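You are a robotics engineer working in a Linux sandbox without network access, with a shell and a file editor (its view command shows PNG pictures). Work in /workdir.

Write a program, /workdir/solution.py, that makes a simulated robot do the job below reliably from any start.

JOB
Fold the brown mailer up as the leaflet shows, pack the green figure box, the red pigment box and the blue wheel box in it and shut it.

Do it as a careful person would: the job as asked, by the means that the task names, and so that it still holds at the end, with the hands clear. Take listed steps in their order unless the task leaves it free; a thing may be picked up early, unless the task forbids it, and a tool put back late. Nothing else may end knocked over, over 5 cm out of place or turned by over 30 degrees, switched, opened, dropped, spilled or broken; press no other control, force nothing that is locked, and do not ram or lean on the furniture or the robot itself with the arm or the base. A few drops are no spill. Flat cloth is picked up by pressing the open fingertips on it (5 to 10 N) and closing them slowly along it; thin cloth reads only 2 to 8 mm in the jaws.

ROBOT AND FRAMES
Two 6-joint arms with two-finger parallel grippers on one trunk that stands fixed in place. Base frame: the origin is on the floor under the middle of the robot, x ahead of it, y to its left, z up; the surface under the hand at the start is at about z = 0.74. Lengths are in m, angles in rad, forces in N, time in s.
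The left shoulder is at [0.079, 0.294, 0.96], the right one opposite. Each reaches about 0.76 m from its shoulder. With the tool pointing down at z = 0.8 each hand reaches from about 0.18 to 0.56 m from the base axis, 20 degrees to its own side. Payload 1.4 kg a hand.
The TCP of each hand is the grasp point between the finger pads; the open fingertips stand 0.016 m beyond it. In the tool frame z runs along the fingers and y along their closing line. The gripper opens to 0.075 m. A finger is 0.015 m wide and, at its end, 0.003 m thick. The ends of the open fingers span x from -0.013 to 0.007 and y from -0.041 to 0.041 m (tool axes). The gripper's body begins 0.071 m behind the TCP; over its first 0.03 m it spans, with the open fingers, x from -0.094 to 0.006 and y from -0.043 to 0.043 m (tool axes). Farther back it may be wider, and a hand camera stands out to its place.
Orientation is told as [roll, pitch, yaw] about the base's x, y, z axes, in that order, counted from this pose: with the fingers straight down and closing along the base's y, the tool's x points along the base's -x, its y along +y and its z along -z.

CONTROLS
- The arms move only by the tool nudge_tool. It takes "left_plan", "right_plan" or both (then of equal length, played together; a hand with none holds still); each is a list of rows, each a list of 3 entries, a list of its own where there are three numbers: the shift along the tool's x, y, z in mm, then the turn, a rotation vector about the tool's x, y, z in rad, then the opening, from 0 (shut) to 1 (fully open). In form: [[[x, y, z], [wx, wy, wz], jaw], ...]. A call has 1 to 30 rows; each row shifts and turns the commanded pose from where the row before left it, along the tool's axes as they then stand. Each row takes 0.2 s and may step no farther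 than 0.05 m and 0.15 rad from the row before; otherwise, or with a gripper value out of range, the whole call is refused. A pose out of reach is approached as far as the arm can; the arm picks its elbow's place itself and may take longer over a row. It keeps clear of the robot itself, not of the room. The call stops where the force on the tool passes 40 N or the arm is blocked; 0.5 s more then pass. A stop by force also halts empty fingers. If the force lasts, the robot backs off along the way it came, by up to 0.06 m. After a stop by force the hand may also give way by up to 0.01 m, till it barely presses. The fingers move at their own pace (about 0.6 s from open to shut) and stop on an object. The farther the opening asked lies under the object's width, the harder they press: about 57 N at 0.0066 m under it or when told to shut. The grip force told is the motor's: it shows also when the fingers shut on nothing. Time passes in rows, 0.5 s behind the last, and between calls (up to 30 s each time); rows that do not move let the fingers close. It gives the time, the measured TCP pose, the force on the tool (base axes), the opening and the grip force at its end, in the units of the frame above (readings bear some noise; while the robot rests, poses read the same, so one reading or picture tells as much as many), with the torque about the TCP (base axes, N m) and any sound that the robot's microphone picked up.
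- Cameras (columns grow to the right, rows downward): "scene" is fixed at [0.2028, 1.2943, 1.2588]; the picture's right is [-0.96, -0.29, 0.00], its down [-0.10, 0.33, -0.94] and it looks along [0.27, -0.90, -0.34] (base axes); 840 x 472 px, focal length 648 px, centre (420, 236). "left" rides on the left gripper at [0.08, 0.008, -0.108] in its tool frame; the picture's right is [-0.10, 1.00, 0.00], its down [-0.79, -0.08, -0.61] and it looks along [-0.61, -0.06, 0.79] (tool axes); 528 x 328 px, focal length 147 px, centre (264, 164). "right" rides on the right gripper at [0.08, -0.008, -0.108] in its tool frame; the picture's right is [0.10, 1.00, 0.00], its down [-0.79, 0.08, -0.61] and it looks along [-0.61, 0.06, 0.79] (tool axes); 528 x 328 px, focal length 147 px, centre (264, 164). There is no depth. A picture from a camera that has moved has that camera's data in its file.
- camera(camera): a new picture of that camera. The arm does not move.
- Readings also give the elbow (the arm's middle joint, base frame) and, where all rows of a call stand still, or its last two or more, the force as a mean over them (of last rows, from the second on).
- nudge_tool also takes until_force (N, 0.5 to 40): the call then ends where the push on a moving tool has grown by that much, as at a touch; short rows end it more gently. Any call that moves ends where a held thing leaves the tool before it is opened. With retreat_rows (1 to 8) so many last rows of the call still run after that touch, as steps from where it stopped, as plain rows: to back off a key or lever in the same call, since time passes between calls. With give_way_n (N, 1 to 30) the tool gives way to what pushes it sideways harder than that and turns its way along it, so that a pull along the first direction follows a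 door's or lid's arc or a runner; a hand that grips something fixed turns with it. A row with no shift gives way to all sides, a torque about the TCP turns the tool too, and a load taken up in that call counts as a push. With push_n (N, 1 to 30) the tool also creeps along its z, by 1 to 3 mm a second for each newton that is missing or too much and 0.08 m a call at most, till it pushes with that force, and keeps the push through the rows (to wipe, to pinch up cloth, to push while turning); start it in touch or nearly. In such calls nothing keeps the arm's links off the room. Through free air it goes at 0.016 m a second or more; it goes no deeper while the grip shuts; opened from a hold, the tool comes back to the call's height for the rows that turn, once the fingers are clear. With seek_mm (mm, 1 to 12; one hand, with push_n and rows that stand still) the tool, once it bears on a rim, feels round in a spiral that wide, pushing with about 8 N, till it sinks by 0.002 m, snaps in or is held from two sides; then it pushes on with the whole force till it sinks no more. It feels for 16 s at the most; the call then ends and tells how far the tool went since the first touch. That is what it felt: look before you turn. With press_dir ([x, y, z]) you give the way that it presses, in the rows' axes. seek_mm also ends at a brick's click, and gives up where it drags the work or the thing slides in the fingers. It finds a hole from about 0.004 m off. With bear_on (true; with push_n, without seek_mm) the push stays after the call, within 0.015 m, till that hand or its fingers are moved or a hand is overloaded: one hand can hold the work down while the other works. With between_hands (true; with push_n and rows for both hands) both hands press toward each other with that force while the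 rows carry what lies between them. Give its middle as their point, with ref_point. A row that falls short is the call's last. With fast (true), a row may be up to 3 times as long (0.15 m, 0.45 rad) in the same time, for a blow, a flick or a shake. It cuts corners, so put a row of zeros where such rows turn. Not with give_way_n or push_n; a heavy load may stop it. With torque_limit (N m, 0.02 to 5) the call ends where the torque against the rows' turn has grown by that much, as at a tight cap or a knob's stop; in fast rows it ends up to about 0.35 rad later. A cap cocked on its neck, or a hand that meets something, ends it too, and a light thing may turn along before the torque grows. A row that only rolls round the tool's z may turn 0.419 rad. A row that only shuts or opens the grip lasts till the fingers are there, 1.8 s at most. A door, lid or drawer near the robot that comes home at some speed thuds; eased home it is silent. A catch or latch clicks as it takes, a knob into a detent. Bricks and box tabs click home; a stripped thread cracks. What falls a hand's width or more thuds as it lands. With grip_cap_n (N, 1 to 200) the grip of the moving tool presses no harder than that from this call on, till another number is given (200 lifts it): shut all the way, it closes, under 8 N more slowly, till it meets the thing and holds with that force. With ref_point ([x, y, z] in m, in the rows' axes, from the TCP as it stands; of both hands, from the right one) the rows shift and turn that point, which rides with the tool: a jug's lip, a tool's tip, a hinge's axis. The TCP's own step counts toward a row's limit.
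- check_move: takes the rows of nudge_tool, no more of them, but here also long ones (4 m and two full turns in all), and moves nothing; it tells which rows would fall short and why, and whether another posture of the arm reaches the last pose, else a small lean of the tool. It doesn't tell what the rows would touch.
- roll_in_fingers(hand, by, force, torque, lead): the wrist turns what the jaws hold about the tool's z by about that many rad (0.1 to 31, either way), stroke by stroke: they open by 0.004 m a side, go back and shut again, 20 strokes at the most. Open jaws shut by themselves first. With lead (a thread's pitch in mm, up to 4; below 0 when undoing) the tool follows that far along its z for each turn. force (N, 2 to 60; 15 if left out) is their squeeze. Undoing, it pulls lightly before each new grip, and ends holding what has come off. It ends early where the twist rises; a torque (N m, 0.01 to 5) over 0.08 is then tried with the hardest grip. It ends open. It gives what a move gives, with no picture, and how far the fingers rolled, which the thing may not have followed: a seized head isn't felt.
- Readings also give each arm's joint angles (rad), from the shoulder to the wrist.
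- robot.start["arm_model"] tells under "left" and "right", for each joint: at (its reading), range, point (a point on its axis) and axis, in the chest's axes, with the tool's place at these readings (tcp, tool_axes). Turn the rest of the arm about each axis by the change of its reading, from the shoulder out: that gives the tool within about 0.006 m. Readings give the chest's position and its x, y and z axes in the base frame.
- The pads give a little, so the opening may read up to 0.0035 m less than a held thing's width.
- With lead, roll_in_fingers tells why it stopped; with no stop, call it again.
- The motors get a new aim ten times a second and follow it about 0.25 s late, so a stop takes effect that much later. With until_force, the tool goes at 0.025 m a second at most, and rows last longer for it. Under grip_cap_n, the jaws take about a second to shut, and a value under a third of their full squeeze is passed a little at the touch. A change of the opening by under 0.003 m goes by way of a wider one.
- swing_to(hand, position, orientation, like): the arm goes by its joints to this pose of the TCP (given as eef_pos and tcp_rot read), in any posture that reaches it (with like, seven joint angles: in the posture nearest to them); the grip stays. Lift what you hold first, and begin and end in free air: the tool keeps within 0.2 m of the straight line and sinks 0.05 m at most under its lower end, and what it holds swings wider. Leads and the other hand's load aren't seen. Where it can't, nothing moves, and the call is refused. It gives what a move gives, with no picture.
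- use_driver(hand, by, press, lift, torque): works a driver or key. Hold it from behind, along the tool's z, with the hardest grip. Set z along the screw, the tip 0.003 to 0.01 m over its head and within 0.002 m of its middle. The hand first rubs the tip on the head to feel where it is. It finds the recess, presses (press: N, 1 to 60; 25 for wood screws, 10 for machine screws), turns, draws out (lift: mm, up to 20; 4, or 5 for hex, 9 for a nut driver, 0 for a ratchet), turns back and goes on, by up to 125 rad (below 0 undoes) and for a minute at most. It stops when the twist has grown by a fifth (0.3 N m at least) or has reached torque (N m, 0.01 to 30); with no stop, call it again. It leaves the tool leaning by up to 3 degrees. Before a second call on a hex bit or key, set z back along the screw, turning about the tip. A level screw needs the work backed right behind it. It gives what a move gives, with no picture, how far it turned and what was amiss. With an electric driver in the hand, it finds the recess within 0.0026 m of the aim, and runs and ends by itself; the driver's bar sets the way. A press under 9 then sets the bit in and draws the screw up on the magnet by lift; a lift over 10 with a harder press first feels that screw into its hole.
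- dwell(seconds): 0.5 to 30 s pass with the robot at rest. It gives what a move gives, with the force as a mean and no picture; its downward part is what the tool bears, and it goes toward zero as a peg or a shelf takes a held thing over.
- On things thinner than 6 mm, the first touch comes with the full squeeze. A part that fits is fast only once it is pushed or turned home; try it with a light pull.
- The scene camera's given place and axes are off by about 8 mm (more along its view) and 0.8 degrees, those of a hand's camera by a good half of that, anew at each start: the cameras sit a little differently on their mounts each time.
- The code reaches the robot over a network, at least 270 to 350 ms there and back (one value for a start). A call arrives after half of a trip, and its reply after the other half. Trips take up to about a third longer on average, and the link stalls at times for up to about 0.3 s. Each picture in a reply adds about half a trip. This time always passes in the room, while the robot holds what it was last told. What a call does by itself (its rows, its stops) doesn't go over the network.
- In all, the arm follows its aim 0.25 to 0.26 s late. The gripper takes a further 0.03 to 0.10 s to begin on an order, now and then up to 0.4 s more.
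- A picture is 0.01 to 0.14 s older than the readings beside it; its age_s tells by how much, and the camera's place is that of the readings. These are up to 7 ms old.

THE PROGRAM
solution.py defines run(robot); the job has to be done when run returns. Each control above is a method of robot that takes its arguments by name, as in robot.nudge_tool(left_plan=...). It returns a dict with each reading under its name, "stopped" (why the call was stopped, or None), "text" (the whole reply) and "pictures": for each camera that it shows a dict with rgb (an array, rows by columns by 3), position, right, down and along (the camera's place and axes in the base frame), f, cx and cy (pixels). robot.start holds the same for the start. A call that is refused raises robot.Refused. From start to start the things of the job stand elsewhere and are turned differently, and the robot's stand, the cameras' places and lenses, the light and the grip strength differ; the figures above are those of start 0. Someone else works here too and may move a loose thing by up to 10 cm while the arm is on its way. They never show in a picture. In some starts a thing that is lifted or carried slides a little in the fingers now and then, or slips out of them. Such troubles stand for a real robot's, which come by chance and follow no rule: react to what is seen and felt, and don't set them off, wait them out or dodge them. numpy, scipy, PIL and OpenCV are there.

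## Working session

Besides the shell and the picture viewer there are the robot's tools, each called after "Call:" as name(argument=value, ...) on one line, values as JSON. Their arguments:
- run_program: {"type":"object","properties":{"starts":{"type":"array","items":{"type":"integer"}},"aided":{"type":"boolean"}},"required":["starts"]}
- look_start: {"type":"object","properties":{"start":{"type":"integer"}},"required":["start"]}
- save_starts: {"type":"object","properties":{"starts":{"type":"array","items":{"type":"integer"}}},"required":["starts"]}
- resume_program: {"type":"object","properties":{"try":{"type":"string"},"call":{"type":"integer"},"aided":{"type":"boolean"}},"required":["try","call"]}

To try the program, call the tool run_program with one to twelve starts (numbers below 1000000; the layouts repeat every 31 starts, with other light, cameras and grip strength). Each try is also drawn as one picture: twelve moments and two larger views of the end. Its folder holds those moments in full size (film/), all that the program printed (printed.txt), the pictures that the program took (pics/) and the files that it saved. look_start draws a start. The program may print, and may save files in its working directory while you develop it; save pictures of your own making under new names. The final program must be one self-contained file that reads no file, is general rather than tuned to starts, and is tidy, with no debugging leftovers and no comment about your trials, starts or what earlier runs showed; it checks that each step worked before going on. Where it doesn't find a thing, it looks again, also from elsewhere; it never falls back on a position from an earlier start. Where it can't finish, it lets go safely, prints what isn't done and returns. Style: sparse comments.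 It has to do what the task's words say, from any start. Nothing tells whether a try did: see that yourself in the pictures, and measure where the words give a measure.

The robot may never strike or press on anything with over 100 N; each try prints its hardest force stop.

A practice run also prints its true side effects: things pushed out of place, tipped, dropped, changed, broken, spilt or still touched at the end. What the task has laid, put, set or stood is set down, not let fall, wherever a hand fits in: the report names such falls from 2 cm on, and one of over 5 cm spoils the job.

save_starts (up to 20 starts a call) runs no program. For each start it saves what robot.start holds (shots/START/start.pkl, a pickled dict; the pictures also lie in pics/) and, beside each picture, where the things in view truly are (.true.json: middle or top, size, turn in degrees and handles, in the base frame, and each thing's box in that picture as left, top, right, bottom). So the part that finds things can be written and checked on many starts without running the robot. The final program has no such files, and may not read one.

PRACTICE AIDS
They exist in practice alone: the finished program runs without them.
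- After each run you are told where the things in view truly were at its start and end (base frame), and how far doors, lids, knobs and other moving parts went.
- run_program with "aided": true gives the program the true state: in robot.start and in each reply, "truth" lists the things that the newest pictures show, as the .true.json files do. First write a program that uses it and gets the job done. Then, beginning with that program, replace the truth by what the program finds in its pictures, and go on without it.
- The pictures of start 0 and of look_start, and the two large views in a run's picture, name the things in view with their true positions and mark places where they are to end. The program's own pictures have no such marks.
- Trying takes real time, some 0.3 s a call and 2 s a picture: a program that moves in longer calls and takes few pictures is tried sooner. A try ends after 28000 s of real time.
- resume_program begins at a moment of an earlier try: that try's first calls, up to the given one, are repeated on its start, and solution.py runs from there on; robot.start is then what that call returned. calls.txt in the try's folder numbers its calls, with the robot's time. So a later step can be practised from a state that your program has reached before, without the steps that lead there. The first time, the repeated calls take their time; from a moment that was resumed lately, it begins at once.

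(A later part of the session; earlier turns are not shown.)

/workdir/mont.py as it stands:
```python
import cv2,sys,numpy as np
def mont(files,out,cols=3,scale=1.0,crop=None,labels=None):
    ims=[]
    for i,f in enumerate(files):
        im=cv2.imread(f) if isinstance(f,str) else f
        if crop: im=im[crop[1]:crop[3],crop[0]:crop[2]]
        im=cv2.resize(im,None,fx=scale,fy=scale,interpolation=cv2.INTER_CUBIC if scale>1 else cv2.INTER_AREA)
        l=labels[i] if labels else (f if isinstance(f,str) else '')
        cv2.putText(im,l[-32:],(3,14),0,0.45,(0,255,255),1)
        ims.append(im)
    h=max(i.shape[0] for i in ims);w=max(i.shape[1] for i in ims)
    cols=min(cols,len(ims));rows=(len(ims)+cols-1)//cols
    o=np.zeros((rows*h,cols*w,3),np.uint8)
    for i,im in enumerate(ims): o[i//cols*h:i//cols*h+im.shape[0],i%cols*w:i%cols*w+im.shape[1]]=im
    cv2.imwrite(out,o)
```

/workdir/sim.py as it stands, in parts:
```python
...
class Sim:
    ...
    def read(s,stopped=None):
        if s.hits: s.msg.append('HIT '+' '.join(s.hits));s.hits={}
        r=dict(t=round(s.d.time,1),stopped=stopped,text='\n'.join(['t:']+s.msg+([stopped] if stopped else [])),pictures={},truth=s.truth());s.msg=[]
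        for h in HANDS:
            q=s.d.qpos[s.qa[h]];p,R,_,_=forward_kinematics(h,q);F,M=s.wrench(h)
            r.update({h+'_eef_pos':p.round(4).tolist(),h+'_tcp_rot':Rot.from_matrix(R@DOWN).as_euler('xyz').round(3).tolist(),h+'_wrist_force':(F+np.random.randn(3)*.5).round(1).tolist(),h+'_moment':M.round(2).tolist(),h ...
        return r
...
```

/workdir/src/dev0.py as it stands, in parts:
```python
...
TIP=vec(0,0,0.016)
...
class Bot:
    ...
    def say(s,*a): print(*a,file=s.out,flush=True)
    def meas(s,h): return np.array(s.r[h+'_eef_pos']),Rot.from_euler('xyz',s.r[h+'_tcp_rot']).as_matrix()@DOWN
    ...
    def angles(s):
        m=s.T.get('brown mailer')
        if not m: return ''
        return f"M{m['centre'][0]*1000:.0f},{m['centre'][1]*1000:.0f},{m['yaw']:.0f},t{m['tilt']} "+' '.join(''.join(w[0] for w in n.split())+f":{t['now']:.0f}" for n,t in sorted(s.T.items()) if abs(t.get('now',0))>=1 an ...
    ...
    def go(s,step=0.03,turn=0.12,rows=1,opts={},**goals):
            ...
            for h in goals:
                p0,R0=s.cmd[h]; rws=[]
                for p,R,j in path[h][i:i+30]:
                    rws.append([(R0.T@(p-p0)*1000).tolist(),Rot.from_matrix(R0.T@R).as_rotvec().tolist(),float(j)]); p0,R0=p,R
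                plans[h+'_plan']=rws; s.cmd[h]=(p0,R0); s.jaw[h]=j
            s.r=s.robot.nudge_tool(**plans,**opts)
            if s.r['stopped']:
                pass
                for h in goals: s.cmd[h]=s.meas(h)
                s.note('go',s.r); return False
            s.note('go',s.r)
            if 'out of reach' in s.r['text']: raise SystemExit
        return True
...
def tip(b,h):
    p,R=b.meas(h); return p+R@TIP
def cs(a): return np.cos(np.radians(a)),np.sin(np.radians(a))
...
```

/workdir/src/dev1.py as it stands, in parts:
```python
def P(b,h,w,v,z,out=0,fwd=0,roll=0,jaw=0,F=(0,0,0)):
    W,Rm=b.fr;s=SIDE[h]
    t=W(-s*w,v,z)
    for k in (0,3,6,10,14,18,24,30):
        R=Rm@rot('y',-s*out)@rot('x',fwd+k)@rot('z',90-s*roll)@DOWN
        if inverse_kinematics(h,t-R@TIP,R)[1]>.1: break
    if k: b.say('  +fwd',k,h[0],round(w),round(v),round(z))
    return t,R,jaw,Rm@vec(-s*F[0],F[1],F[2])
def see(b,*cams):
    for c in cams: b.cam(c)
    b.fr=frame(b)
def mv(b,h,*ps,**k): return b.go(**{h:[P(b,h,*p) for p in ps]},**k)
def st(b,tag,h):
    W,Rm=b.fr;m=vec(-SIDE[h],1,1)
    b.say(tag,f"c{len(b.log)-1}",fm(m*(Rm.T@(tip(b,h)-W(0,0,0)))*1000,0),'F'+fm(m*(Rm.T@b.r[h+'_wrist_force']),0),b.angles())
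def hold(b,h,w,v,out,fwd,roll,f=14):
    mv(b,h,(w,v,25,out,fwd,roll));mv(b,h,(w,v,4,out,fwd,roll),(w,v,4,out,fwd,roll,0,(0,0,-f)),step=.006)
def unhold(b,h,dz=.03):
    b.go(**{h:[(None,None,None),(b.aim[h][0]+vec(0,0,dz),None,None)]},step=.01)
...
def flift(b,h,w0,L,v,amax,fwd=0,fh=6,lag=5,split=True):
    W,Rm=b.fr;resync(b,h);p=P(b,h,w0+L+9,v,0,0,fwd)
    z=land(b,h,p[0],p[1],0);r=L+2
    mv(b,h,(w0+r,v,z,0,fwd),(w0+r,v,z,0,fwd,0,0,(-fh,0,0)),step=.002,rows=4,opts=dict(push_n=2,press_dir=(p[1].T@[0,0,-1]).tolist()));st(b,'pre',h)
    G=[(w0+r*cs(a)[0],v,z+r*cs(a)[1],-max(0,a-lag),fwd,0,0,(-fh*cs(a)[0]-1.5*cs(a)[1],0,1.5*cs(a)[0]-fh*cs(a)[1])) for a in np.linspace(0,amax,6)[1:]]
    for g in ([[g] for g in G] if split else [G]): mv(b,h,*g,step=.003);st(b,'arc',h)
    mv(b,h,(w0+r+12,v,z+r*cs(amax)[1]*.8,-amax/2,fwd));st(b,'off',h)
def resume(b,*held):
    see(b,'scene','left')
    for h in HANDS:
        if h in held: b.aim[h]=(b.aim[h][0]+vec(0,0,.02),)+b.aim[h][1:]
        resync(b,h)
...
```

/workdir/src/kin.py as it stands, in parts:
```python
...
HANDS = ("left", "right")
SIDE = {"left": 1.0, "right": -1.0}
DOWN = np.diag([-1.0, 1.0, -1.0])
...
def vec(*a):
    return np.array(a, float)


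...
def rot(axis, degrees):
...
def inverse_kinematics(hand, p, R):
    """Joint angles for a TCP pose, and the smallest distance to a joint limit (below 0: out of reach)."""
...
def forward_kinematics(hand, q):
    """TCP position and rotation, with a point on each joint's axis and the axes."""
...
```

```bash
cd /workdir
cat > src/card.py <<'E'


def mirrored(points):
    return points + [(-u, v) for u, v in reversed(points)]


def blank_panels():
    """name: (parent, a point on the crease, direction away from it, outline); flat, in mm, u right, v to the lid."""
    panels = {
        "base": (None, (0, 0), (0, 1), mirrored([(103.2, -61.5), (103.2, 61.5)])),
        "front wall": ("base", (0, -61.5), (0, -1), mirrored([(99.8, -134.3), (99.8, -61.5)])),
        "back wall": ("base", (0, 61.5), (0, 1), mirrored([(99.8, 61.5), (99.8, 134.3)])),
        "lid": ("back wall", (0, 134.3), (0, 1), mirrored([(92.5, 134.3), (92.5, 254.1)])),
        "tuck flap": ("lid", (0, 254.1), (0, 1), mirrored([(87, 254.1), (87, 302), (82, 315), (69, 320.6)])),
    }
    ear = [(0, 3), (52, 3), (57, 7), (57, 54), (31, 67.5), (0, 70)]
    wing = [(0, 2), (15, 5), (32, 15), (50, 34), (64, 53), (64, 89), (0, 113)]
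    for side in HANDS:
        s = -SIDE[side]
        for name, parent, crease, outline in (
                ("front ear", "front wall", 99.8, [(a, -61.5 - b) for a, b in reversed(ear)]),
                ("back ear", "back wall", 99.8, [(a, 61.5 + b) for a, b in ear]),
                ("lid wing", "lid", 92.5, [(a, 134.3 + b) for a, b in wing]),
                ("outer wall", "base", 103.2, [(0, -62), (73, -62), (73, 62), (0, 62)]),
                ("wall top", side + " outer wall", 176.2, [(0, -58), (6.8, -58), (6.8, 58), (0, 58)]),
                ("inner wall", side + " wall top", 183.0, [(0, -58), (70.6, -55), (70.6, 55), (0, 58)])):
            points = [(s * (crease + a), b) for a, b in outline]
            panels[f"{side} {name}"] = (parent, (s * crease, 0), (s, 0), points[::int(s)])
    return panels


PANELS = blank_panels()
TABLE = 0.74


class Mailer:
    """Where the mailer's base lies and how far each crease is folded (degrees)."""

    def __init__(self, origin, axes, angles=()):
        self.origin, self.axes, self.angles = origin, axes, dict(angles)

    @classmethod
    def at(cls, x, y, yaw, angles=()):
        return cls(vec(x, y, TABLE), rot("z", yaw), angles)

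    @property
    def place(self):
        return vec(*self.origin[:2], np.degrees(np.arctan2(self.axes[1, 0], self.axes[0, 0])))

    def folded(self, angles):
        return Mailer(self.origin, self.axes, {**self.angles, **angles})

    def tilted(self, axis, degrees, about):
        axes = self.axes @ rot(axis, degrees)
        return Mailer(self.point(*about) - axes @ vec(*about) / 1000, axes, self.angles)

    def point(self, u, v, z):
        return self.origin + self.axes @ vec(u, v, z) / 1000

    def frame(self, panel):
        """Offset and rotation that carry the flat blank's points onto the middle of this panel's card."""
        parent, (u, v), (du, dv), _ = PANELS[panel]
        if parent is None:
            return self.point(0, 0, 1.5), self.axes
        p, R = self.frame(parent)
        angle = self.angles.get(panel, 0.0)
        turned = R @ (rot("x", dv * angle) if dv else rot("y", -du * angle))
        return p + (R - turned) @ vec(u, v, 0) / 1000, turned

    def on(self, panel, u, v, above=0.0):
        p, R = self.frame(panel)
        return p + R @ vec(u, v, above) / 1000
E
cat > src/dev2.py <<'E'
def pinch(M,h,panel,w,v,head,flip=1,jaw=0,F=(0,0,0),back=0,off=0):
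    """head: 0 = pointing inward, 90 = pointing +v. flip=1: camera on the side reached by turning head further."""
    s=SIDE[h];c,n=cs(head);z=vec(s*c,n,0);x=flip*vec(-s*n,c,0);R=M.frame(panel)[1]@np.column_stack([x,np.cross(z,x),z])
    return M.on(panel,-s*w,v,off)-R[:,2]*back/1000,R,jaw,M.axes@vec(-s*F[0],F[1],F[2])
def Q(M,h,w,v,z,out=0,fwd=0,roll=0,jaw=0,F=(0,0,0),finger=0):
    """finger=1: the point is the inner finger's tip"""
    s=SIDE[h];R=M.axes@rot('y',-s*out)@rot('x',fwd)@rot('z',90-s*roll)@DOWN
    return M.point(-s*w,v,z)+R[:,1]*s*finger*.0375*jaw,R,jaw,M.axes@vec(-s*F[0],F[1],F[2])
def margin(h,p): return inverse_kinematics(h,p[0]-p[1]@TIP,p[1])[1]
def look(b,*cams):
    see(b,*cams);m=b.T['brown mailer']
    return Mailer.at(*m['centre'][:2],m['yaw'],{n:t['now'] for n,t in b.T.items() if 'now' in t})
E
cat > mk <<'E'
#!/bin/sh
cat src/kin.py src/card.py src/dev0.py src/dev1.py src/dev2.py src/steps.py exp/$1.py > solution.py
E
touch src/steps.py
cat > design.py <<'E'
import itertools
for f in 'kin card dev0 dev1 dev2 steps'.split(): exec(open(f'/workdir/src/{f}.py').read())
def _box(x0,x1,y0,y1,z0,z1,d=12):
    g=[np.linspace(a,b,max(2,int((b-a)/d)+2)) for a,b in((x0,x1),(y0,y1),(z0,z1))];P=np.array(list(itertools.product(*g)))
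    return P[sum((P[:,i]==g[i][0])|(P[:,i]==g[i][-1]) for i in range(3))>=2]
FING=np.array([(x,np.interp(d,[0,25,54,66],[2,7.5,19,23]),-d) for d in range(0,76,6) for x in (6,np.interp(d,[0,25,54,66],[-5,-27,-56,-92]))])
BODY=np.vstack([_box(-94,6,-43,43,-100,-75),_box(-73,-15,-29,29,-210,-100,20),_box(-15,80,-10,10,-135,-125),_box(72,102,-19,19,-148,-118)])
def hand_points(h,p,skip=0):
    F=FING[FING[:,2]<=-skip]+[0,37.5*p[2],0];X=p[0]+np.vstack([F,F*[1,-1,1],BODY])@p[1].T/1000
    q,_=inverse_kinematics(h,p[0]-p[1]@TIP,p[1]);_,_,P,A=forward_kinematics(h,q);ax=SIDE[h]*A[4]
    S=np.array([P[4]+ax*.035,P[4]+ax*.065,P[4],P[3]]+[P[3]+(P[2]-P[3])*k for k in(.15,.3,.45,.6,.8)])
    return np.vstack([X,S]),np.r_[np.zeros(len(X)),np.full(len(S),.036)]
def clear(M,h,p,ignore=(),skip=0,other=None,why=False):
    X,r=hand_points(h,p,skip);D={'table':(X[:,2]-r).min()-.74}
    for n,(_,_,_,O) in PANELS.items():
        if n in ignore: continue
        o,R=M.frame(n);O=np.array(O)/1000
        if abs(R[2,2])>.999 and o[2]<.745: continue
        L=(X-o)@R;E=np.roll(O,-1,0)-O;N=np.c_[E[:,1],-E[:,0]]/np.linalg.norm(E,axis=1)[:,None]
        D[n]=(np.hypot(np.maximum(0,(L[:,:2]@N.T-(N*O).sum(1)).max(1)),L[:,2])-r).min()
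    if other is not None:
        from scipy.spatial.distance import cdist
        D['other']=(cdist(X,other[0])-r[:,None]-other[1]).min()-.02
    k=min(D,key=D.get)
    return (round(D[k]*1000),k) if why else D[k]*1000
E
cat > /tmp/s2.py <<'E'
exec(open('/workdir/design.py').read())
W='left lid wing';res=[]
def A(th,lam,be): return {'back wall':th,'lid':lam,W:be}
for x,y,yaw,psi in itertools.product((.38,.41),(-.05,0,.05,.1),(-75,-60,-45,-30),(0,15,30,45)):
    M=Mailer.at(x,y,yaw)
    a=[margin('left',pinch(M.folded(A(*k)),'left',W,122,200,-psi)) for k in ((0,0,40),(30,0,33),(60,0,15),(90,0,-30),(120,-15,0),(155,-25,0),(55,0,0))]
    l=max(min(margin('left',Q(M,'left',158,200,z,o,f)) for z,o in((0,0),(40,-35))) for f in(0,10,20))
    r=max(margin('right',Q(M,'right',50,190,0,o,f)) for o,f in((25,25),(35,15),(25,35),(15,35)))
    r2=max(margin('right',Q(M,'right',40,-30,0,o,f,r)) for o,f in((25,25),(35,15)) for r in (0,30))
    T=M.tilted('x',-30,(0,61.5,0));r3=margin('right',pinch(T,'right','front wall',30,-109,70,-1))
    res.append((round(min(*a,l,r,r2),2),x,y,yaw,psi,np.round(a,2),*np.round([l,r,r2,r3],2)))
for x in(.38,.41):
  for yaw in (-75,-60,-45,-30):
    for r in sorted([r for r in res if r[3]==yaw and r[1]==x],key=lambda r:-r[0])[:2]: print(*r)
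res=[]
for x,y,yaw,hd in itertools.product((.38,.41,.44),(0,.05,.1),(-75,-90,-105,-120,-135),(70,80,90)):
    M=Mailer.at(x,y,yaw,{'front wall':158,'back wall':85});p=pinch(M,'right','front wall',30,-109,hd,-1)
    res.append((round(margin('right',p),2),x,y,yaw,hd,clear(M,'right',p,['front wall'],why=True)))
for r in sorted(res)[::-1][:5]: print(*r)
E
python /tmp/s2.py
```

```text
-0.59 0.38 0.1 -75 30 [-0.59 -0.45  0.09 -0.05  0.47  0.17  0.02] 0.63 0.33 1.13 0.14
-0.7 0.38 0.05 -75 30 [-0.7  -0.62 -0.16  0.11  0.32  0.04  0.26] 0.45 0.7 1.04 0.19
-0.83 0.38 0 -60 45 [-0.73 -0.83 -0.57  0.49 -0.42 -0.46 -0.09] 0.25 0.48 0.95 0.17
-0.83 0.38 0.05 -60 45 [-0.62 -0.65 -0.34  0.67 -0.19 -0.83  0.13] 0.42 0.13 1.06 0.25
-0.85 0.38 -0.05 -45 15 [-0.11 -0.24 -0.63 -0.52 -0.85 -0.76 -0.67] 0.11 0.47 0.99 0.45
-0.86 0.38 0.1 -45 45 [-0.64 -0.71 -0.42  0.62 -0.43 -0.77  0.09] 0.51 -0.86 1.1 0.54
-0.84 0.38 -0.05 -30 30 [-0.01 -0.06 -0.39 -0.72 -0.81 -0.84 -0.63] 0.16 0.23 0.94 0.46
-0.86 0.38 -0.05 -30 45 [-0.48 -0.31 -0.51 -0.64 -0.62 -0.42 -0.86] 0.16 0.23 0.94 0.46
-0.71 0.41 0.05 -75 30 [-0.71 -0.63 -0.18  0.    0.28  0.17  0.17] 0.03 0.31 1.06 0.24
-0.83 0.41 0 -75 30 [-0.83 -0.8  -0.41  0.18  0.01 -0.06  0.14] -0.31 0.61 1.02 0.15
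-0.67 0.41 0.05 -60 45 [-0.63 -0.67 -0.36  0.63 -0.18 -0.27  0.1 ] 0.3 -0.28 1.17 0.36
-0.71 0.41 0.1 -60 45 [-0.6  -0.52 -0.16  0.47  0.07 -0.44  0.28] 0.45 -0.71 1.23 0.42
-0.82 0.41 -0.05 -45 15 [-0.12 -0.26 -0.66 -0.5  -0.82 -0.69 -0.68] -0.01 0.07 0.98 0.58
-0.95 0.41 0.05 -45 45 [-0.8  -0.95 -0.73  0.33 -0.65 -0.75 -0.24] 0.29 -0.75 1.05 0.58
-0.89 0.41 -0.05 -30 45 [-0.46 -0.34 -0.57 -0.59 -0.74 -0.6  -0.89] 0.08 -0.18 0.93 0.46
-0.97 0.41 0 -30 15 [ 0.05 -0.08 -0.51 -0.71 -0.97 -0.62 -0.85] 0.19 -0.6 0.95 0.51
-0.01 0.38 0 -120 80 (-3, 'table')
-0.07 0.44 0 -120 70 (-6, 'table')
-0.1 0.41 0 -120 70 (-6, 'table')
-0.14 0.38 0 -120 70 (-6, 'table')
-0.15 0.38 0.05 -120 80 (1, 'right back ear')
```

```bash
cd /workdir && sed -i 's/W,122,200,-psi))/W,122,200,-psi,-1))/; s/30,-109,70,-1)/45,-109,80,1)/; s/30,-109,hd,-1)/45,-109,hd,1)/; s/(70,80,90))/(70,80,90,100))/' /tmp/s2.py && python /tmp/s2.py
```

```text
-0.49 0.38 0.05 -75 15 [-0.33  0.62  0.38 -0.49  0.31 -0.42  0.19] 0.45 0.7 1.04 0.43
-0.52 0.38 -0.05 -75 15 [-0.04  0.7   0.55  0.05  0.29 -0.52  0.23] -0.31 1.06 0.89 0.05
0.03 0.38 -0.05 -60 30 [0.38 0.74 0.78 0.53 0.27 0.14 0.45] 0.03 0.79 0.9 -0.05
-0.04 0.38 0 -60 30 [ 0.18  0.71  0.69  0.49  0.18 -0.04  0.4 ] 0.25 0.48 0.95 0.09
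0.11 0.38 -0.05 -45 30 [0.56 0.82 0.47 0.56 0.28 0.4  0.56] 0.11 0.47 0.99 0.05
0.11 0.38 -0.05 -45 45 [0.45 0.74 0.77 0.78 0.56 0.65 0.67] 0.11 0.47 0.99 0.05
0.16 0.38 -0.05 -30 30 [0.6  0.4  0.22 0.31 0.46 0.43 0.17] 0.16 0.23 0.94 -0.26
0.16 0.38 -0.05 -30 45 [0.44 0.67 0.48 0.57 0.74 0.55 0.46] 0.16 0.23 0.94 -0.26
-0.64 0.41 0 -75 15 [-0.64  0.65  0.45 -0.28  0.39 -0.36  0.18] -0.31 0.61 1.02 0.28
-0.73 0.41 -0.05 -75 15 [-0.53  0.7   0.54  0.02  0.41 -0.32  0.23] -0.73 0.84 0.97 0.11
-0.21 0.41 -0.05 -60 30 [-0.08  0.74  0.77  0.52  0.36  0.19  0.45] -0.21 0.4 1.02 0.05
-0.27 0.41 0 -60 30 [-0.27  0.71  0.69  0.49  0.27  0.02  0.4 ] 0.08 0.07 1.09 0.17
-0.01 0.41 -0.05 -45 30 [0.56 0.84 0.58 0.68 0.34 0.42 0.62] -0.01 0.07 0.98 0.16
-0.01 0.41 -0.05 -45 45 [0.31 0.74 0.9  0.9  0.62 0.69 0.66] -0.01 0.07 0.98 0.16
-0.18 0.41 -0.05 -30 15 [ 0.57  0.3   0.11  0.19  0.26  0.31 -0.05] 0.08 -0.18 0.93 -0.28
-0.18 0.41 -0.05 -30 30 [0.61 0.52 0.32 0.41 0.49 0.49 0.29] 0.08 -0.18 0.93 -0.28
0.36 0.38 0.1 -135 70 (0, 'back wall')
0.36 0.38 0.05 -135 80 (0, 'back wall')
0.35 0.38 0 -135 80 (0, 'back wall')
0.34 0.44 0.1 -135 70 (0, 'back wall')
0.34 0.44 0 -135 70 (0, 'back wall')
```

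```bash
cd /workdir
cat > /tmp/s2.py <<'E'
exec(open('/workdir/design.py').read())
W='right lid wing';res=[];h,o='right','left'
def A(th,lam,be): return {'back wall':th,'lid':lam,W:be}
for x,y,yaw,psi in itertools.product((.36,.38,.40),(0,.02,.04,.06),(-115,-122,-130,-138),(30,38,45)):
    M=Mailer.at(x,y,yaw)
    a=[margin(h,pinch(M.folded(A(*k)),h,W,128,198,-psi,-1)) for k in ((0,0,40),(30,0,33),(60,0,15),(90,0,-30),(120,-15,-10),(155,-25,-10),(55,0,0))]
    l=[min(margin(h,Q(M,h,158,200,z,ou,f)) for z,ou in((0,0),(40,-35))) for f in(20,30)]
    r=max(margin(o,Q(M,o,50,190,0,ou,f)) for ou,f in((25,25),(35,15),(25,35),(15,35)))
    res.append((round(min(*a,max(l),r),2),x,y,yaw,psi,np.round(a,2),*np.round([*l,r],2)))
for x in(.36,.38,.40):
    for r in sorted([r for r in res if r[1]==x],key=lambda r:-r[0])[:3]: print(*r)
res=[]
for x,y,yaw,tl,hd in itertools.product((.38,.41,.44),(-.04,0,.04),(-100,-110,-120,-130),(30,40),(55,65,75)):
    M=Mailer.at(x,y,yaw,A(85,0,0));T=M.tilted('x',-tl,(0,61.5,0));pw=pinch(T,h,W,128,198,-38,-1);pf=pinch(T,o,'front wall',40,-109,hd,1,1,back=50)
    a=[margin(h,pw),margin(o,pf)]+[margin(o,pinch(M.folded({'front wall':k}),o,'front wall',40,-109,hd)) for k in(60,90,120)]
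    res.append((round(min(a),2),x,y,yaw,tl,hd,np.round(a,2),clear(T,o,pf,['front wall','left front ear'],other=hand_points(h,pw),why=True)))
for r in sorted(res,key=lambda r:-r[0])[:6]: print(*r)
E
python /tmp/s2.py
```

```text
0.34 0.36 0.02 -138 45 [0.5  0.73 0.6  0.61 0.43 0.58 0.65] 0.26 0.34 0.45
0.33 0.36 0.04 -130 38 [0.53 0.75 0.63 0.69 0.33 0.34 0.57] 0.2 0.33 0.76
0.3 0.36 0.02 -138 38 [0.52 0.76 0.45 0.52 0.3  0.43 0.56] 0.26 0.34 0.45
0.28 0.38 0.02 -130 38 [0.41 0.73 0.72 0.72 0.34 0.28 0.54] 0.2 0.35 0.37
0.28 0.38 0.04 -130 38 [0.5  0.75 0.71 0.75 0.38 0.35 0.57] 0.13 0.28 0.51
0.24 0.38 0.04 -138 30 [0.56 0.71 0.38 0.48 0.24 0.36 0.46] 0.15 0.24 0.35
0.22 0.4 0.04 -130 30 [0.56 0.79 0.63 0.6  0.3  0.24 0.52] 0.04 0.22 0.24
0.22 0.4 0.04 -130 38 [0.41 0.75 0.8  0.74 0.43 0.37 0.57] 0.04 0.22 0.24
0.16 0.4 0.06 -122 30 [0.39 0.76 0.81 0.54 0.4  0.22 0.48] -0.21 0.16 0.54
0.1 0.38 0.04 -110 40 55 [0.23 0.1  0.31 0.59 0.13] (93, 'left outer wall')
0.1 0.38 0.04 -110 40 65 [0.23 0.1  0.31 0.68 0.1 ] (98, 'left outer wall')
0.06 0.38 0.04 -110 40 75 [0.23 0.14 0.36 0.77 0.06] (102, 'left outer wall')
0.02 0.38 0 -110 40 55 [0.02 0.13 0.37 0.71 0.13] (93, 'left outer wall')
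0.02 0.38 0 -110 40 65 [0.02 0.16 0.41 0.79 0.06] (98, 'left outer wall')
0.01 0.38 0.04 -100 30 75 [0.03 0.01 0.41 0.97 0.18] (76, 'table')
```

```bash
cd /workdir && sed -i 's/(30,40),(55,65,75)/(45,55),(55,65,75)/' /tmp/s2.py && python /tmp/s2.py | tail -6
cat > src/steps.py <<'E'
def wingup(b,h='right',o='left'):
    W=h+' lid wing';see(b,h)
    mv(b,h,(170,195,60,0,28));hold(b,o,55,185,28,30,0)
    for fh in (7,9,5):
        see(b,h);flift(b,h,92.5,64,200,40,fwd=28,fh=fh,split=False);see(b,h)
        if b.T[W]['now']>7: break
    else: raise SystemExit
    mv(b,h,(175,197,20,30,20),(165,197,5,30,20));mv(b,h,(135,197,8,30,20,0,0,(-2,0,0)),(118,197,25,25,20,0,0,(-3,0,0)),(106,197,36,25,20,0,0,(-3,0,0)),step=.006);st(b,'wing',h)
    mv(b,h,(125,197,25,30,20),(175,197,25,35,20));unhold(b,o)
def backwall(b,h='right',o='left'):
    W=h+' lid wing';hold(b,o,40,-30,30,20,30,14);M=look(b,'scene');st(b,'wing',h)
    def g(th,lam,be,**k): return pinch(M.folded({'back wall':th,'lid':lam,W:be}),h,W,124,198,-38,-1,**k)
    b.go(**{h:[g(0,0,42,jaw=.5,back=70,off=5)]});b.go(**{h:[g(0,0,42,jaw=.4,back=30),g(0,0,42,jaw=.3)]},step=.008)
    b.go(**{h:[g(0,0,42)]*2},rows=3);st(b,f"pinch {b.r[h+'_finger_gap']}",h)
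    def to(*ks):
        for k in ks: b.go(**{h:g(*k,F=rot('x',k[0])@vec(0,-3*(k[0]>80),2))},step=.012);st(b,k,h)
    to((15,0,35),(35,0,30),(60,-5,15),(90,-10,-10),(92,-10,-35),(92,-10,-5))
    unhold(b,o,.1);mv(b,o,(230,-100,150,20,20,0))
    to((110,-15,-5),(130,-20,-8),(145,-25,-10),(160,-30,-10),(168,-35,-10));see(b,'scene')
    for k in((140,-15,-5),(110,-5,0),(85,0,0)): b.go(**{h:g(*k)});st(b,k,h)
    return M.folded({'back wall':85,'lid':0,W:0})
E
cat > exp/e12.py <<'E'
def main(b):
    wingup(b);backwall(b)
    b.go(right=(None,None,1),rows=5);see(b,'scene');st(b,'open','right')
E
./mk e12; python dry.py 26 -p "(.38,.035,-130)" -nb -e 4 -v "[(-40,-25)]" -i 8:
```

```text
-0.01 0.38 0.04 -110 45 55 [-0.01  0.27  0.31  0.59  0.13] (93, 'left outer wall')
-0.01 0.38 0.04 -110 45 65 [-0.01  0.26  0.31  0.68  0.1 ] (98, 'left outer wall')
-0.01 0.38 0.04 -110 45 75 [-0.01  0.3   0.36  0.77  0.06] (102, 'left outer wall')
-0.04 0.38 0.04 -120 45 65 [ 0.37  0.34  0.39  0.45 -0.04] (98, 'left outer wall')
-0.04 0.38 0.04 -120 45 75 [ 0.37  0.31  0.37  0.55 -0.04] (102, 'left outer wall')
-0.04 0.38 0.04 -120 55 65 [ 0.28  0.36  0.39  0.45 -0.04] (98, 'left outer wall')
  +fwd 3 l 55 185 25
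  +fwd 3 l 55 185 4
  +fwd 3 l 55 185 4
pre c11 160,201,2 F8,0,1 M379,35,-130,t0 
arc c12 146,201,42 F7,-0,3 M379,35,-130,t0 rlw:37
off c13 171,201,34 F-0,0,1 M379,35,-130,t0 rlw:12
wing c16 152,196,15 F12,1,3 M382,39,-130,t0 rlw:18
 sim 30 real 16Traceback (most recent call last):
  File "/workdir/dry.py", line 24, in <module>
    try: runpy.run_path('/workdir/'+a.f)['run'](s)
         ~~~~~~~~~~~~~~~~~~~~~~~~~~~~~~~~~~~~~~^^^
  File "/workdir/solution.py", line 210, in run
    try: main(b)
         ~~~~^^^
  File "/workdir/solution.py", line 329, in main
    wingup(b);backwall(b)
    ~~~~~~^^^
  File "/workdir/solution.py", line 315, in wingup
    mv(b,h,(125,197,25,30,20),(175,197,25,35,20));unhold(b,o)
    ~~^^^^^^^^^^^^^^^^^^^^^^^^^^^^^^^^^^^^^^^^^^^
  File "/workdir/solution.py", line 250, in mv
    def mv(b,h,*ps,**k): return b.go(**{h:[P(b,h,*p) for p in ps]},**k)
                                ~~~~^^^^^^^^^^^^^^^^^^^^^^^^^^^^^^^^^^^
  File "/workdir/solution.py", line 198, in go
    s.r=s.robot.nudge_tool(**plans,**opts)
        ~~~~~~~~~~~~~~~~~~^^^^^^^^^^^^^^^^
  File "/workdir/sim.py", line 137, in nudge_tool
    if n>30 or any(np.linalg.norm(r[0])>50 or np.linalg.norm(r[1])>.15 or not 0<=r[2]<=1 for p in P.values() for r in p): raise Refused('row too long')
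                                                                                                                          ^^^^^^^^^^^^^^^^^^^^^^^^^^^^^
sim.Refused: row too long
```

View /workdir/v/d.png

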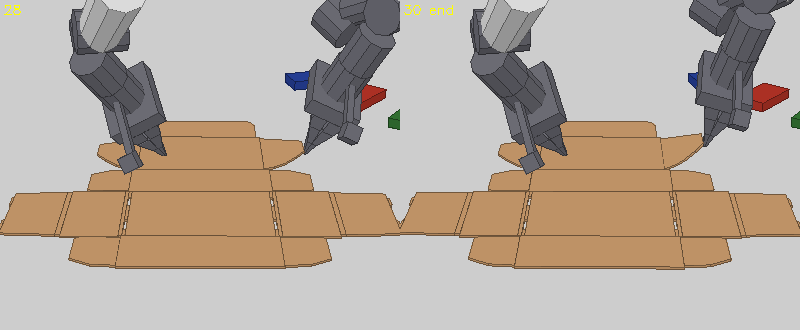

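```bash
cd /workdir && python - <<'E'
s=open('src/dev0.py').read()
s=s.replace("""                pass
                for h in goals: s.cmd[h]=s.meas(h)
""","""                s.say('STOP',s.r['stopped'][:80])
                for h in HANDS: s.cmd[h]=s.meas(h); s.aim[h]=(tip(s,h),s.cmd[h][1],s.jaw[h],np.zeros(3))
""")
open('src/dev0.py','w').write(s)
s=open('src/dev1.py').read()
s=s.replace("-max(0,a-lag),","-min(42,max(0,a-lag)),").replace("np.linspace(0,amax,6)","np.linspace(0,amax,8)").replace("(w0+r+12,v,z+r*cs(amax)[1]*.8,-amax/2,fwd)","(w0+(r+14)*cs(amax)[0],v,z+(r+14)*cs(amax)[1],-35,fwd),(w0+r+25,v,60,0,fwd)")
open('src/dev1.py','w').write(s)
s=open('src/steps.py').read()
s=s.replace("200,40,fwd=28","200,58,fwd=28").replace("['now']>7","['now']>17")
a=s.index("    mv(b,h,(175,197,20");e=s.index("def backwall")
s=s[:a]+"    unhold(b,o)\n"+s[e:]
s=s.replace("b.go(**{h:[g(0,0,42,jaw=.5,back=70,off=5)]});b.go(**{h:[g(0,0,42,jaw=.4,back=30),g(0,0,42,jaw=.3)]},step=.008)","b.go(**{h:[g(0,0,38,jaw=.7,back=70,off=10),g(0,0,38,jaw=.7,back=42,off=-10)]});b.go(**{h:[g(0,0,38,jaw=.6,back=10,off=3),g(0,0,38,jaw=.3)]},step=.008)").replace("g(0,0,42)","g(0,0,38)")
open('src/steps.py','w').write(s)
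E
./mk e12; python dry.py 26 -p "(.38,.035,-130)" -nb -e 4 -v "[(-40,-25)]" -i 8:
```

```text
  +fwd 3 l 55 185 25
  +fwd 3 l 55 185 4
  +fwd 3 l 55 185 4
pre c11 160,201,2 F7,-0,0 M379,35,-130,t0 
  +fwd 14 r 135 200 49
  +fwd 18 r 127 200 55
arc c12 133,200,55 F7,1,5 M379,35,-130,t0 rlw:51
  +fwd 3 r 135 200 67
off c13 184,200,61 F1,0,-0 M379,35,-130,t0 rlw:20
wing c18 182,201,61 F0,-0,-0 M379,35,-130,t0 rlw:20
TXT HIT table~right_hand
pinch 0.0019 c21 117,204,25 F3,2,2 M379,35,-130,t0 bw:2 rlw:37
TXT HIT table~right_hand
(15, 0, 35) c22 121,193,54 F3,1,-3 M379,35,-131,t0 bw:11 l:6 rlw:35
(35, 0, 30) c23 122,170,93 F2,2,-1 M379,36,-131,t0 bw:29 l:7 rlw:30
(60, -5, 15) c24 121,138,125 F2,4,1 M382,37,-130,t0 bw:53 l:4 rlw:16
(90, -10, -10) c25 119,93,145 F5,4,7 M386,36,-129,t0 bw:81 l:2 rlw:-7
(92, -10, -35) c26 112,98,146 F-6,4,2 M388,36,-128,t0 bw:87 l:-2 rlw:-32
(92, -10, -5) c27 118,85,146 F-3,5,1 M388,36,-128,t0 bw:86 rlw:-1
(110, -15, -5) c30 129,32,129 F-0,2,3 M365,111,-137,t20 bw:52 l:37 rfe:6 riw:4 rlw:-12 row:10 rwt:5
(130, -20, -8) c31 120,5,126 F-2,2,4 M339,128,-129,t22 bw:50 l:57 rbe:1 rfe:6 riw:5 rlw:-12 row:11 rwt:6
(145, -25, -10) c32 112,-15,119 F-2,2,4 M309,136,-119,t20 bw:50 l:71 rbe:1 rfe:6 riw:4 rlw:-6 row:11 rwt:5
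(160, -30, -10) c33 114,-35,95 F-2,-2,4 M242,111,-95,t3 bw:47 l:89 rfe:3 rlw:18 row:3 tf:-3
(168, -35, -10) c34 117,-37,83 F1,3,7 M230,114,-90,t4 bw:42 low:-1 l:100 rbe:1 rlw:20 row:4 tf:-3
(140, -15, -5) c36 155,48,109 F6,2,5 M261,128,-98,t10 bw:51 l:79 rfe:5 riw:2 rlw:17 row:6 rwt:2
(110, -5, 0) c37 191,82,134 F0,-1,-0 M336,106,-124,t5 bw:48 l:58 rfe:3 rlw:5 row:4
(85, 0, 0) c38 230,119,137 F-3,-2,-2 M335,78,-126,t8 bw:43 low:1 l:50 rlw:4
open c40 139,123,137 F-1,-1,0 M333,76,-125,t0 bw:45 l:52 rlw:3
 sim 73 real 36
```

View /workdir/v/d.png

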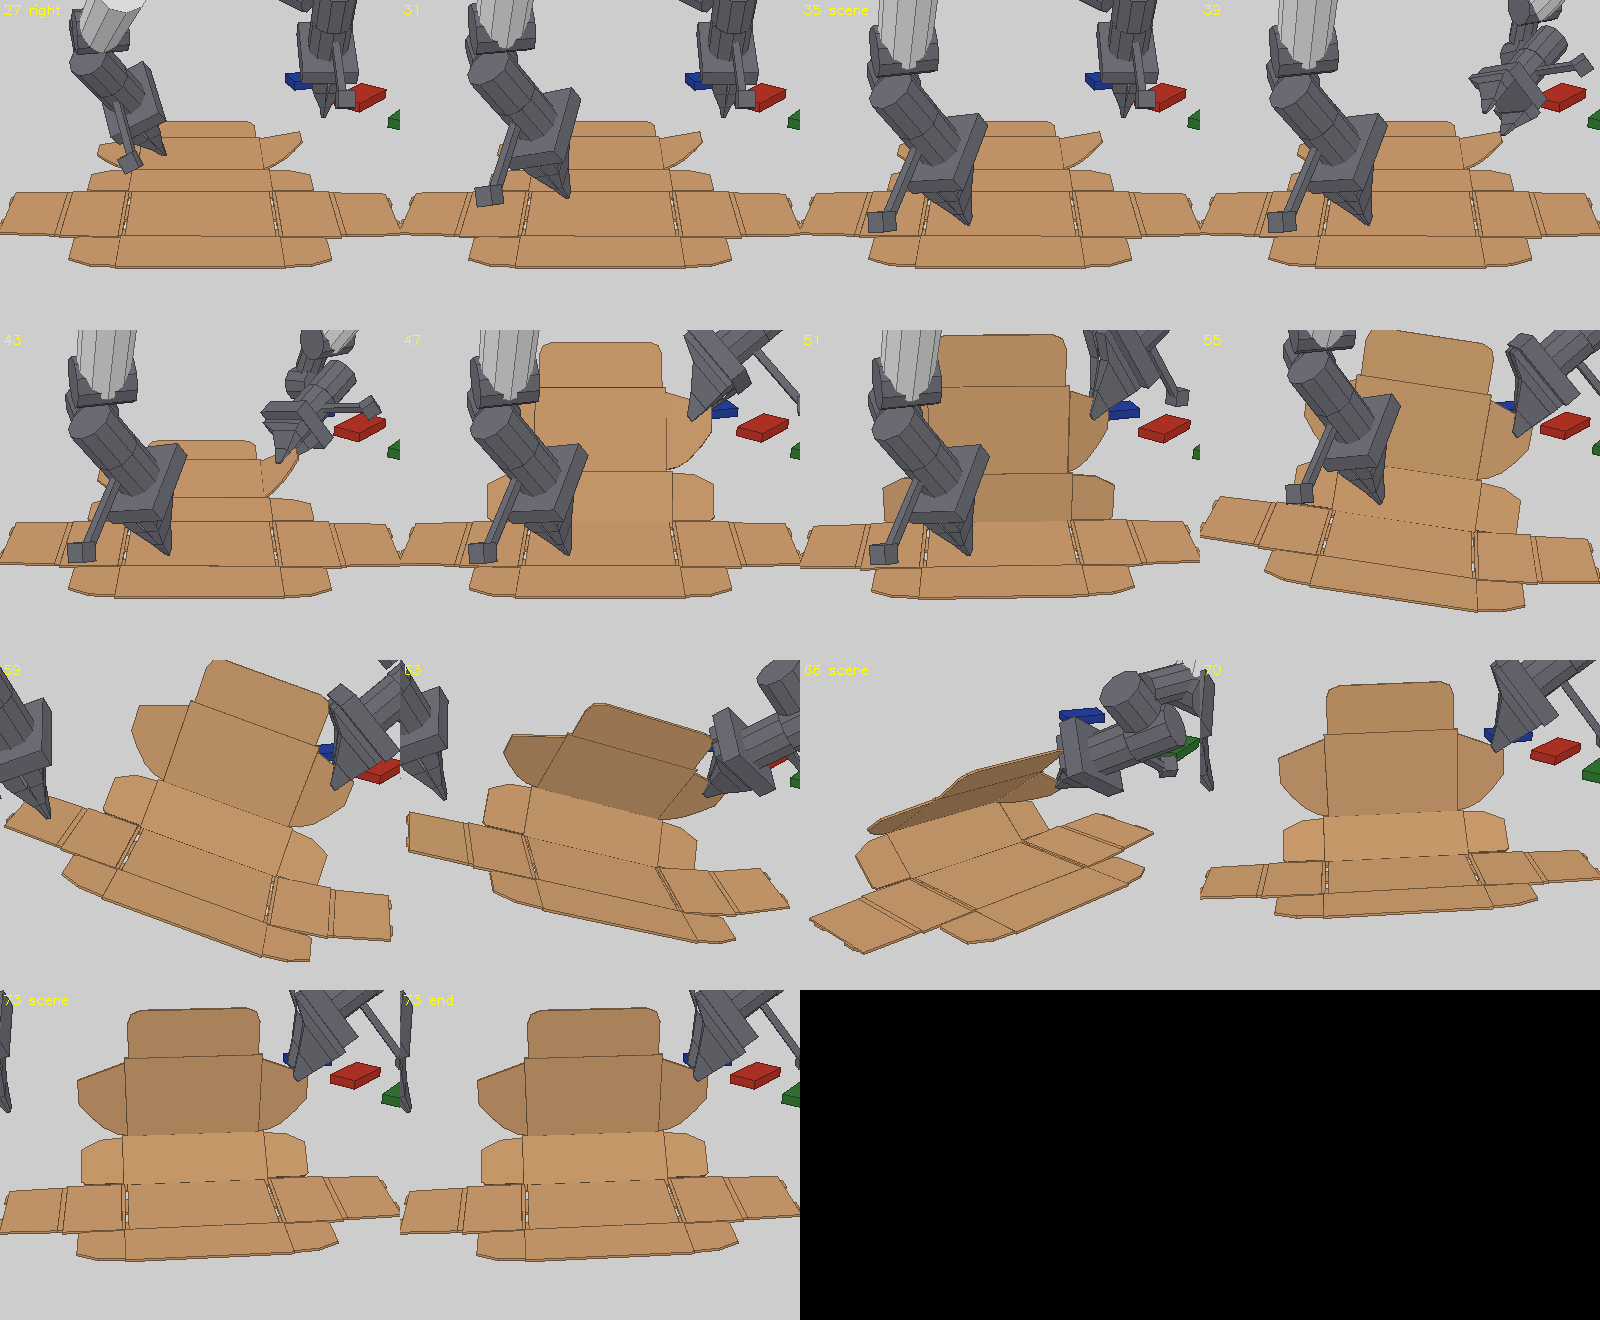

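```bash
cd /workdir && cat > /tmp/s3.py <<'E'
exec(open('/workdir/design.py').read())
res=[];h,o='right','left';M=Mailer.at(.38,.035,-130)
for (w,v),ou,f,r in itertools.product(((90,-50),(90,-35),(115,-45),(135,-30)),(20,30,40,50,58),(-15,0,15,30,45,55),(-60,-40,-20,0,20,40,60,80)):
    p=Q(M,o,w,v,3,ou,f,r);m=margin(o,p)
    if m<.15 or clear(M,o,p,skip=30)<8: continue
    c=[clear(M.folded({'back wall':th,'lid':l}),o,p,why=True,skip=24) for th,l in((135,0),(145,-3),(155,-5))]
    res.append((min(c),w,v,ou,f,r,round(m,2),round(np.degrees(np.arccos(-p[1][2,2]))),c))
for k in ((90,-50),(90,-35),(115,-45),(135,-30)):
  for r in sorted([r for r in res if r[1:3]==k])[::-1][:3]: print(*r)
E
python /tmp/s3.py
```

```text
(1, 'left lid wing') 90 -50 50 15 20 0.59 52 [(2, 'left lid wing'), (1, 'left lid wing'), (1, 'left lid wing')]
(1, 'left lid wing') 90 -50 40 30 20 0.71 48 [(1, 'left lid wing'), (2, 'left lid wing'), (1, 'left lid wing')]
(1, 'left lid wing') 90 -50 40 30 0 0.7 48 [(3, 'left lid wing'), (1, 'left lid wing'), (1, 'left lid wing')]
(1, 'left lid wing') 90 -35 50 15 20 0.56 52 [(2, 'left lid wing'), (1, 'left lid wing'), (1, 'left lid wing')]
(1, 'left lid wing') 90 -35 40 30 0 0.71 48 [(2, 'left lid wing'), (1, 'left lid wing'), (1, 'left lid wing')]
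(1, 'left lid wing') 90 -35 40 15 40 0.8 42 [(1, 'lid'), (1, 'left lid wing'), (1, 'left lid wing')]
(3, 'left lid wing') 115 -45 50 30 0 0.56 56 [(5, 'left lid wing'), (3, 'left lid wing'), (4, 'left lid wing')]
(3, 'left lid wing') 115 -45 50 30 -20 0.56 56 [(9, 'table'), (4, 'left lid wing'), (3, 'left lid wing')]
(2, 'left lid wing') 115 -45 50 15 20 0.46 52 [(2, 'left lid wing'), (2, 'left lid wing'), (2, 'left lid wing')]
(11, 'table') 135 -30 30 0 -60 0.27 30 [(11, 'table'), (11, 'table'), (11, 'table')]
(9, 'table') 135 -30 50 30 -20 0.56 56 [(9, 'table'), (9, 'table'), (9, 'table')]
(7, 'left lid wing') 135 -30 50 15 0 0.29 52 [(11, 'table'), (7, 'left lid wing'), (9, 'left lid wing')]
```

```bash
cd /workdir && python - <<'E'
s=open('src/steps.py').read()
a=s.index("    def to(*ks)");e=s.index("    return M.folded({'back wall':85")
s=s[:a]+"""    def to(*ks):
        for k in ks: b.go(**{h:g(*k[:3],F=(0,*k[3:]))},step=.012);st(b,k,h)
    to((15,0,35,0,2),(35,0,30,-1,2),(60,-5,15,-3,0),(90,-10,-10,-3,-2),(92,-10,-25,-3,-2),(106,-8,-3,-3,-12))
    unhold(b,o,.02);st(b,'off',h);mv(b,o,(230,-100,120,20,20,0))
    to((120,-10,-3,-1,-12),(135,-10,-3,0,-9),(148,-10,-5,0,-6),(160,-12,-8,0,-4));see(b,'scene')
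    to((145,-8,-3,0,-2),(125,-5,0,0,-3),(105,0,0,0,-4),(88,0,0,0,-3))
"""+s[e:]
s=s.replace("hold(b,o,40,-30,30,20,30,14)","hold(b,o,50,-42,25,30,40,13)").replace("200,58,fwd=28","200,62,fwd=28")
open('src/steps.py','w').write(s)
E
cat > exp/e12.py <<'E'
def main(b):
    wingup(b)
E
./mk e12; python dry.py 26 -p "(.38,.035,-130)" -nb -save w1 -t 2
cat > exp/e12.py <<'E'
def main(b):
    resume(b);backwall(b)
    b.go(right=(None,None,1),rows=5);see(b,'scene');st(b,'open','right')
E
./mk e12; python dry.py 26 -nb -load w1 -e 3 -v "[(-40,-25)]" -i 8:
```

```text
  +fwd 6 r 130 200 70
off c13 184,201,61 F-0,0,0 M379,35,-130,t0 rlw:24
 sim 29 real 15
wing c7 182,202,61 F-1,0,-0 M379,35,-130,t0 rlw:24
TXT HIT table~right_hand
pinch 0.0019 c10 117,204,26 F4,1,5 M380,35,-130,t0 bw:2 rlw:37
TXT HIT table~right_hand
(15, 0, 35, 0, 2) c11 120,195,54 F3,1,-0 M380,35,-131,t0 bw:11 l:5 rlw:35
(35, 0, 30, -1, 2) c12 121,171,93 F2,2,-1 M381,36,-131,t0 bw:29 l:7 rlw:30
(60, -5, 15, -3, 0) c13 122,138,124 F4,6,4 M383,37,-130,t0 bw:52 l:5 rlw:15
(90, -10, -10, -3, -2) c14 118,90,144 F3,4,2 M388,37,-129,t0 bw:84 rlw:-7
(92, -10, -25, -3, -2) c15 112,93,146 F-6,3,1 M391,36,-128,t0 bw:90 l:-4 rlw:-22
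(106, -8, -3, -3, -12) c16 120,31,138 F-8,4,4 M390,36,-128,t0 bw:117 l:-19 rlw:-1
TXT HIT lid~left_hand
off c17 147,15,113 F4,-7,14 M380,39,-128,t4 bw:132 l:-38 rbe:-5 rfe:3 rlw:-4 row:4
(120, -10, -3, -1, -12) c19 147,-4,100 F1,-1,9 M381,45,-128,t4 bw:139 lbe:-2 l:-30 rbe:-5 rfe:3 rlw:-5 row:4
(135, -10, -3, 0, -9) c20 142,-18,91 F-0,1,5 M380,52,-124,t2 bw:140 lbe:-3 l:-13 rbe:-4 rfe:2 row:2
TXT HIT right_w2~trunk
(148, -10, -5, 0, -6) c21 133,-33,81 F2,1,2 M376,65,-120,t0 bw:141 lbe:-3 l:-2 rbe:-4 rlw:2
TXT HIT right_w2~trunk
(160, -12, -8, 0, -4) c22 103,-46,104 F1,2,4 M389,95,-118,t11 bw:129 fw:5 l:5 rlw:10
TXT HIT right_w2~trunk
(145, -8, -3, 0, -2) c24 167,-51,88 F-1,1,2 M371,86,-121,t1 bw:135 lbe:-1 rbe:-1 rlw:3
(125, -5, 0, 0, -3) c25 179,-20,110 F0,-0,2 M372,73,-122,t1 bw:118 l:2 rlw:6
(105, 0, 0, 0, -4) c26 189,17,125 F-0,1,2 M377,64,-125,t2 bw:100 l:4 rfe:2 rlw:4 row:2
(88, 0, 0, 0, -3) c27 197,53,129 F-1,-0,1 M383,57,-128,t2 bw:86 rfe:2 rlw:3 row:2
open c29 142,107,132 F0,1,-0 M373,71,-136,t0 bw:77 l:-11 rlw:3
 sim 74 real 26
```

```bash
cd /workdir && python - <<'E'
s=open('src/steps.py').read()
a=s.index("    to((15,0,35,0,2)");e=s.index("    return M.folded({'back wall':85")
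s=s[:a]+"""    to((20,0,38,0,2),(50,-4,30,-2,1),(85,-10,20,-3,-1),(104,-16,15,-3,-6),(120,-32,15,-1,-10),(135,-47,15,0,-10),(150,-62,15,0,-9),(162,-74,15,0,-8));see(b,'scene')
    to((140,-62,15,0,-4),(110,-50,18,0,-2),(88,-42,20,0,-1))
"""+s[e:]
s=s.replace("hold(b,o,50,-42,25,30,40,13)","hold(b,o,45,-42,10,32,80,14)").replace("g(0,0,38","g(0,0,42")
open('src/steps.py','w').write(s)
E
./mk e12; python dry.py 26 -nb -load w1 -e 3 -v "[(-100,-20)]" -i 6: -save w2
```

```text
wing c7 183,202,61 F-0,1,-0 M379,35,-130,t0 rlw:24
TXT HIT table~right_hand
pinch 0.0018 c10 116,204,25 F5,-0,6 M380,35,-130,t0 rlw:41
(20, 0, 38, 0, 2) c11 120,189,66 F5,4,0 M381,35,-131,t0 bw:15 l:7 rlw:38
(50, -4, 30, -2, 1) c12 123,148,113 F5,4,2 M381,36,-131,t0 bw:41 l:7 rlw:30
(85, -10, 20, -3, -1) c13 121,83,144 F9,5,6 M384,37,-130,t0 bw:77 rlw:21
(104, -16, 15, -3, -6) c14 122,48,143 F3,1,-1 M384,36,-130,t0 bw:94 l:-4 rlw:16
(120, -32, 15, -1, -10) c15 121,44,142 F4,2,18 M385,36,-130,t0 bw:94 rlw:20
(135, -47, 15, 0, -10) c16 120,44,142 F17,1,26 M385,36,-130,t0 bw:90 l:6 rlw:23
(150, -62, 15, 0, -9) c17 118,52,135 F4,6,20 M385,36,-130,t0 bw:74 l:28 rlw:29
(162, -74, 15, 0, -8) c18 116,55,125 F1,9,17 M385,36,-130,t0 bw:63 l:46 rlw:33
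(140, -62, 15, 0, -4) c20 123,71,137 F4,8,14 M385,36,-130,t0 bw:66 l:27 rlw:27
(110, -50, 18, 0, -2) c21 125,106,136 F6,9,6 M385,36,-130,t0 bw:62 l:8 rlw:24
(88, -42, 20, 0, -1) c22 130,132,123 F8,7,-2 M384,36,-131,t0 bw:53 rlw:22
open c24 121,112,129 F-0,0,-0 M382,38,-133,t0 bw:47 l:20 rlw:25
 sim 66 real 16
```

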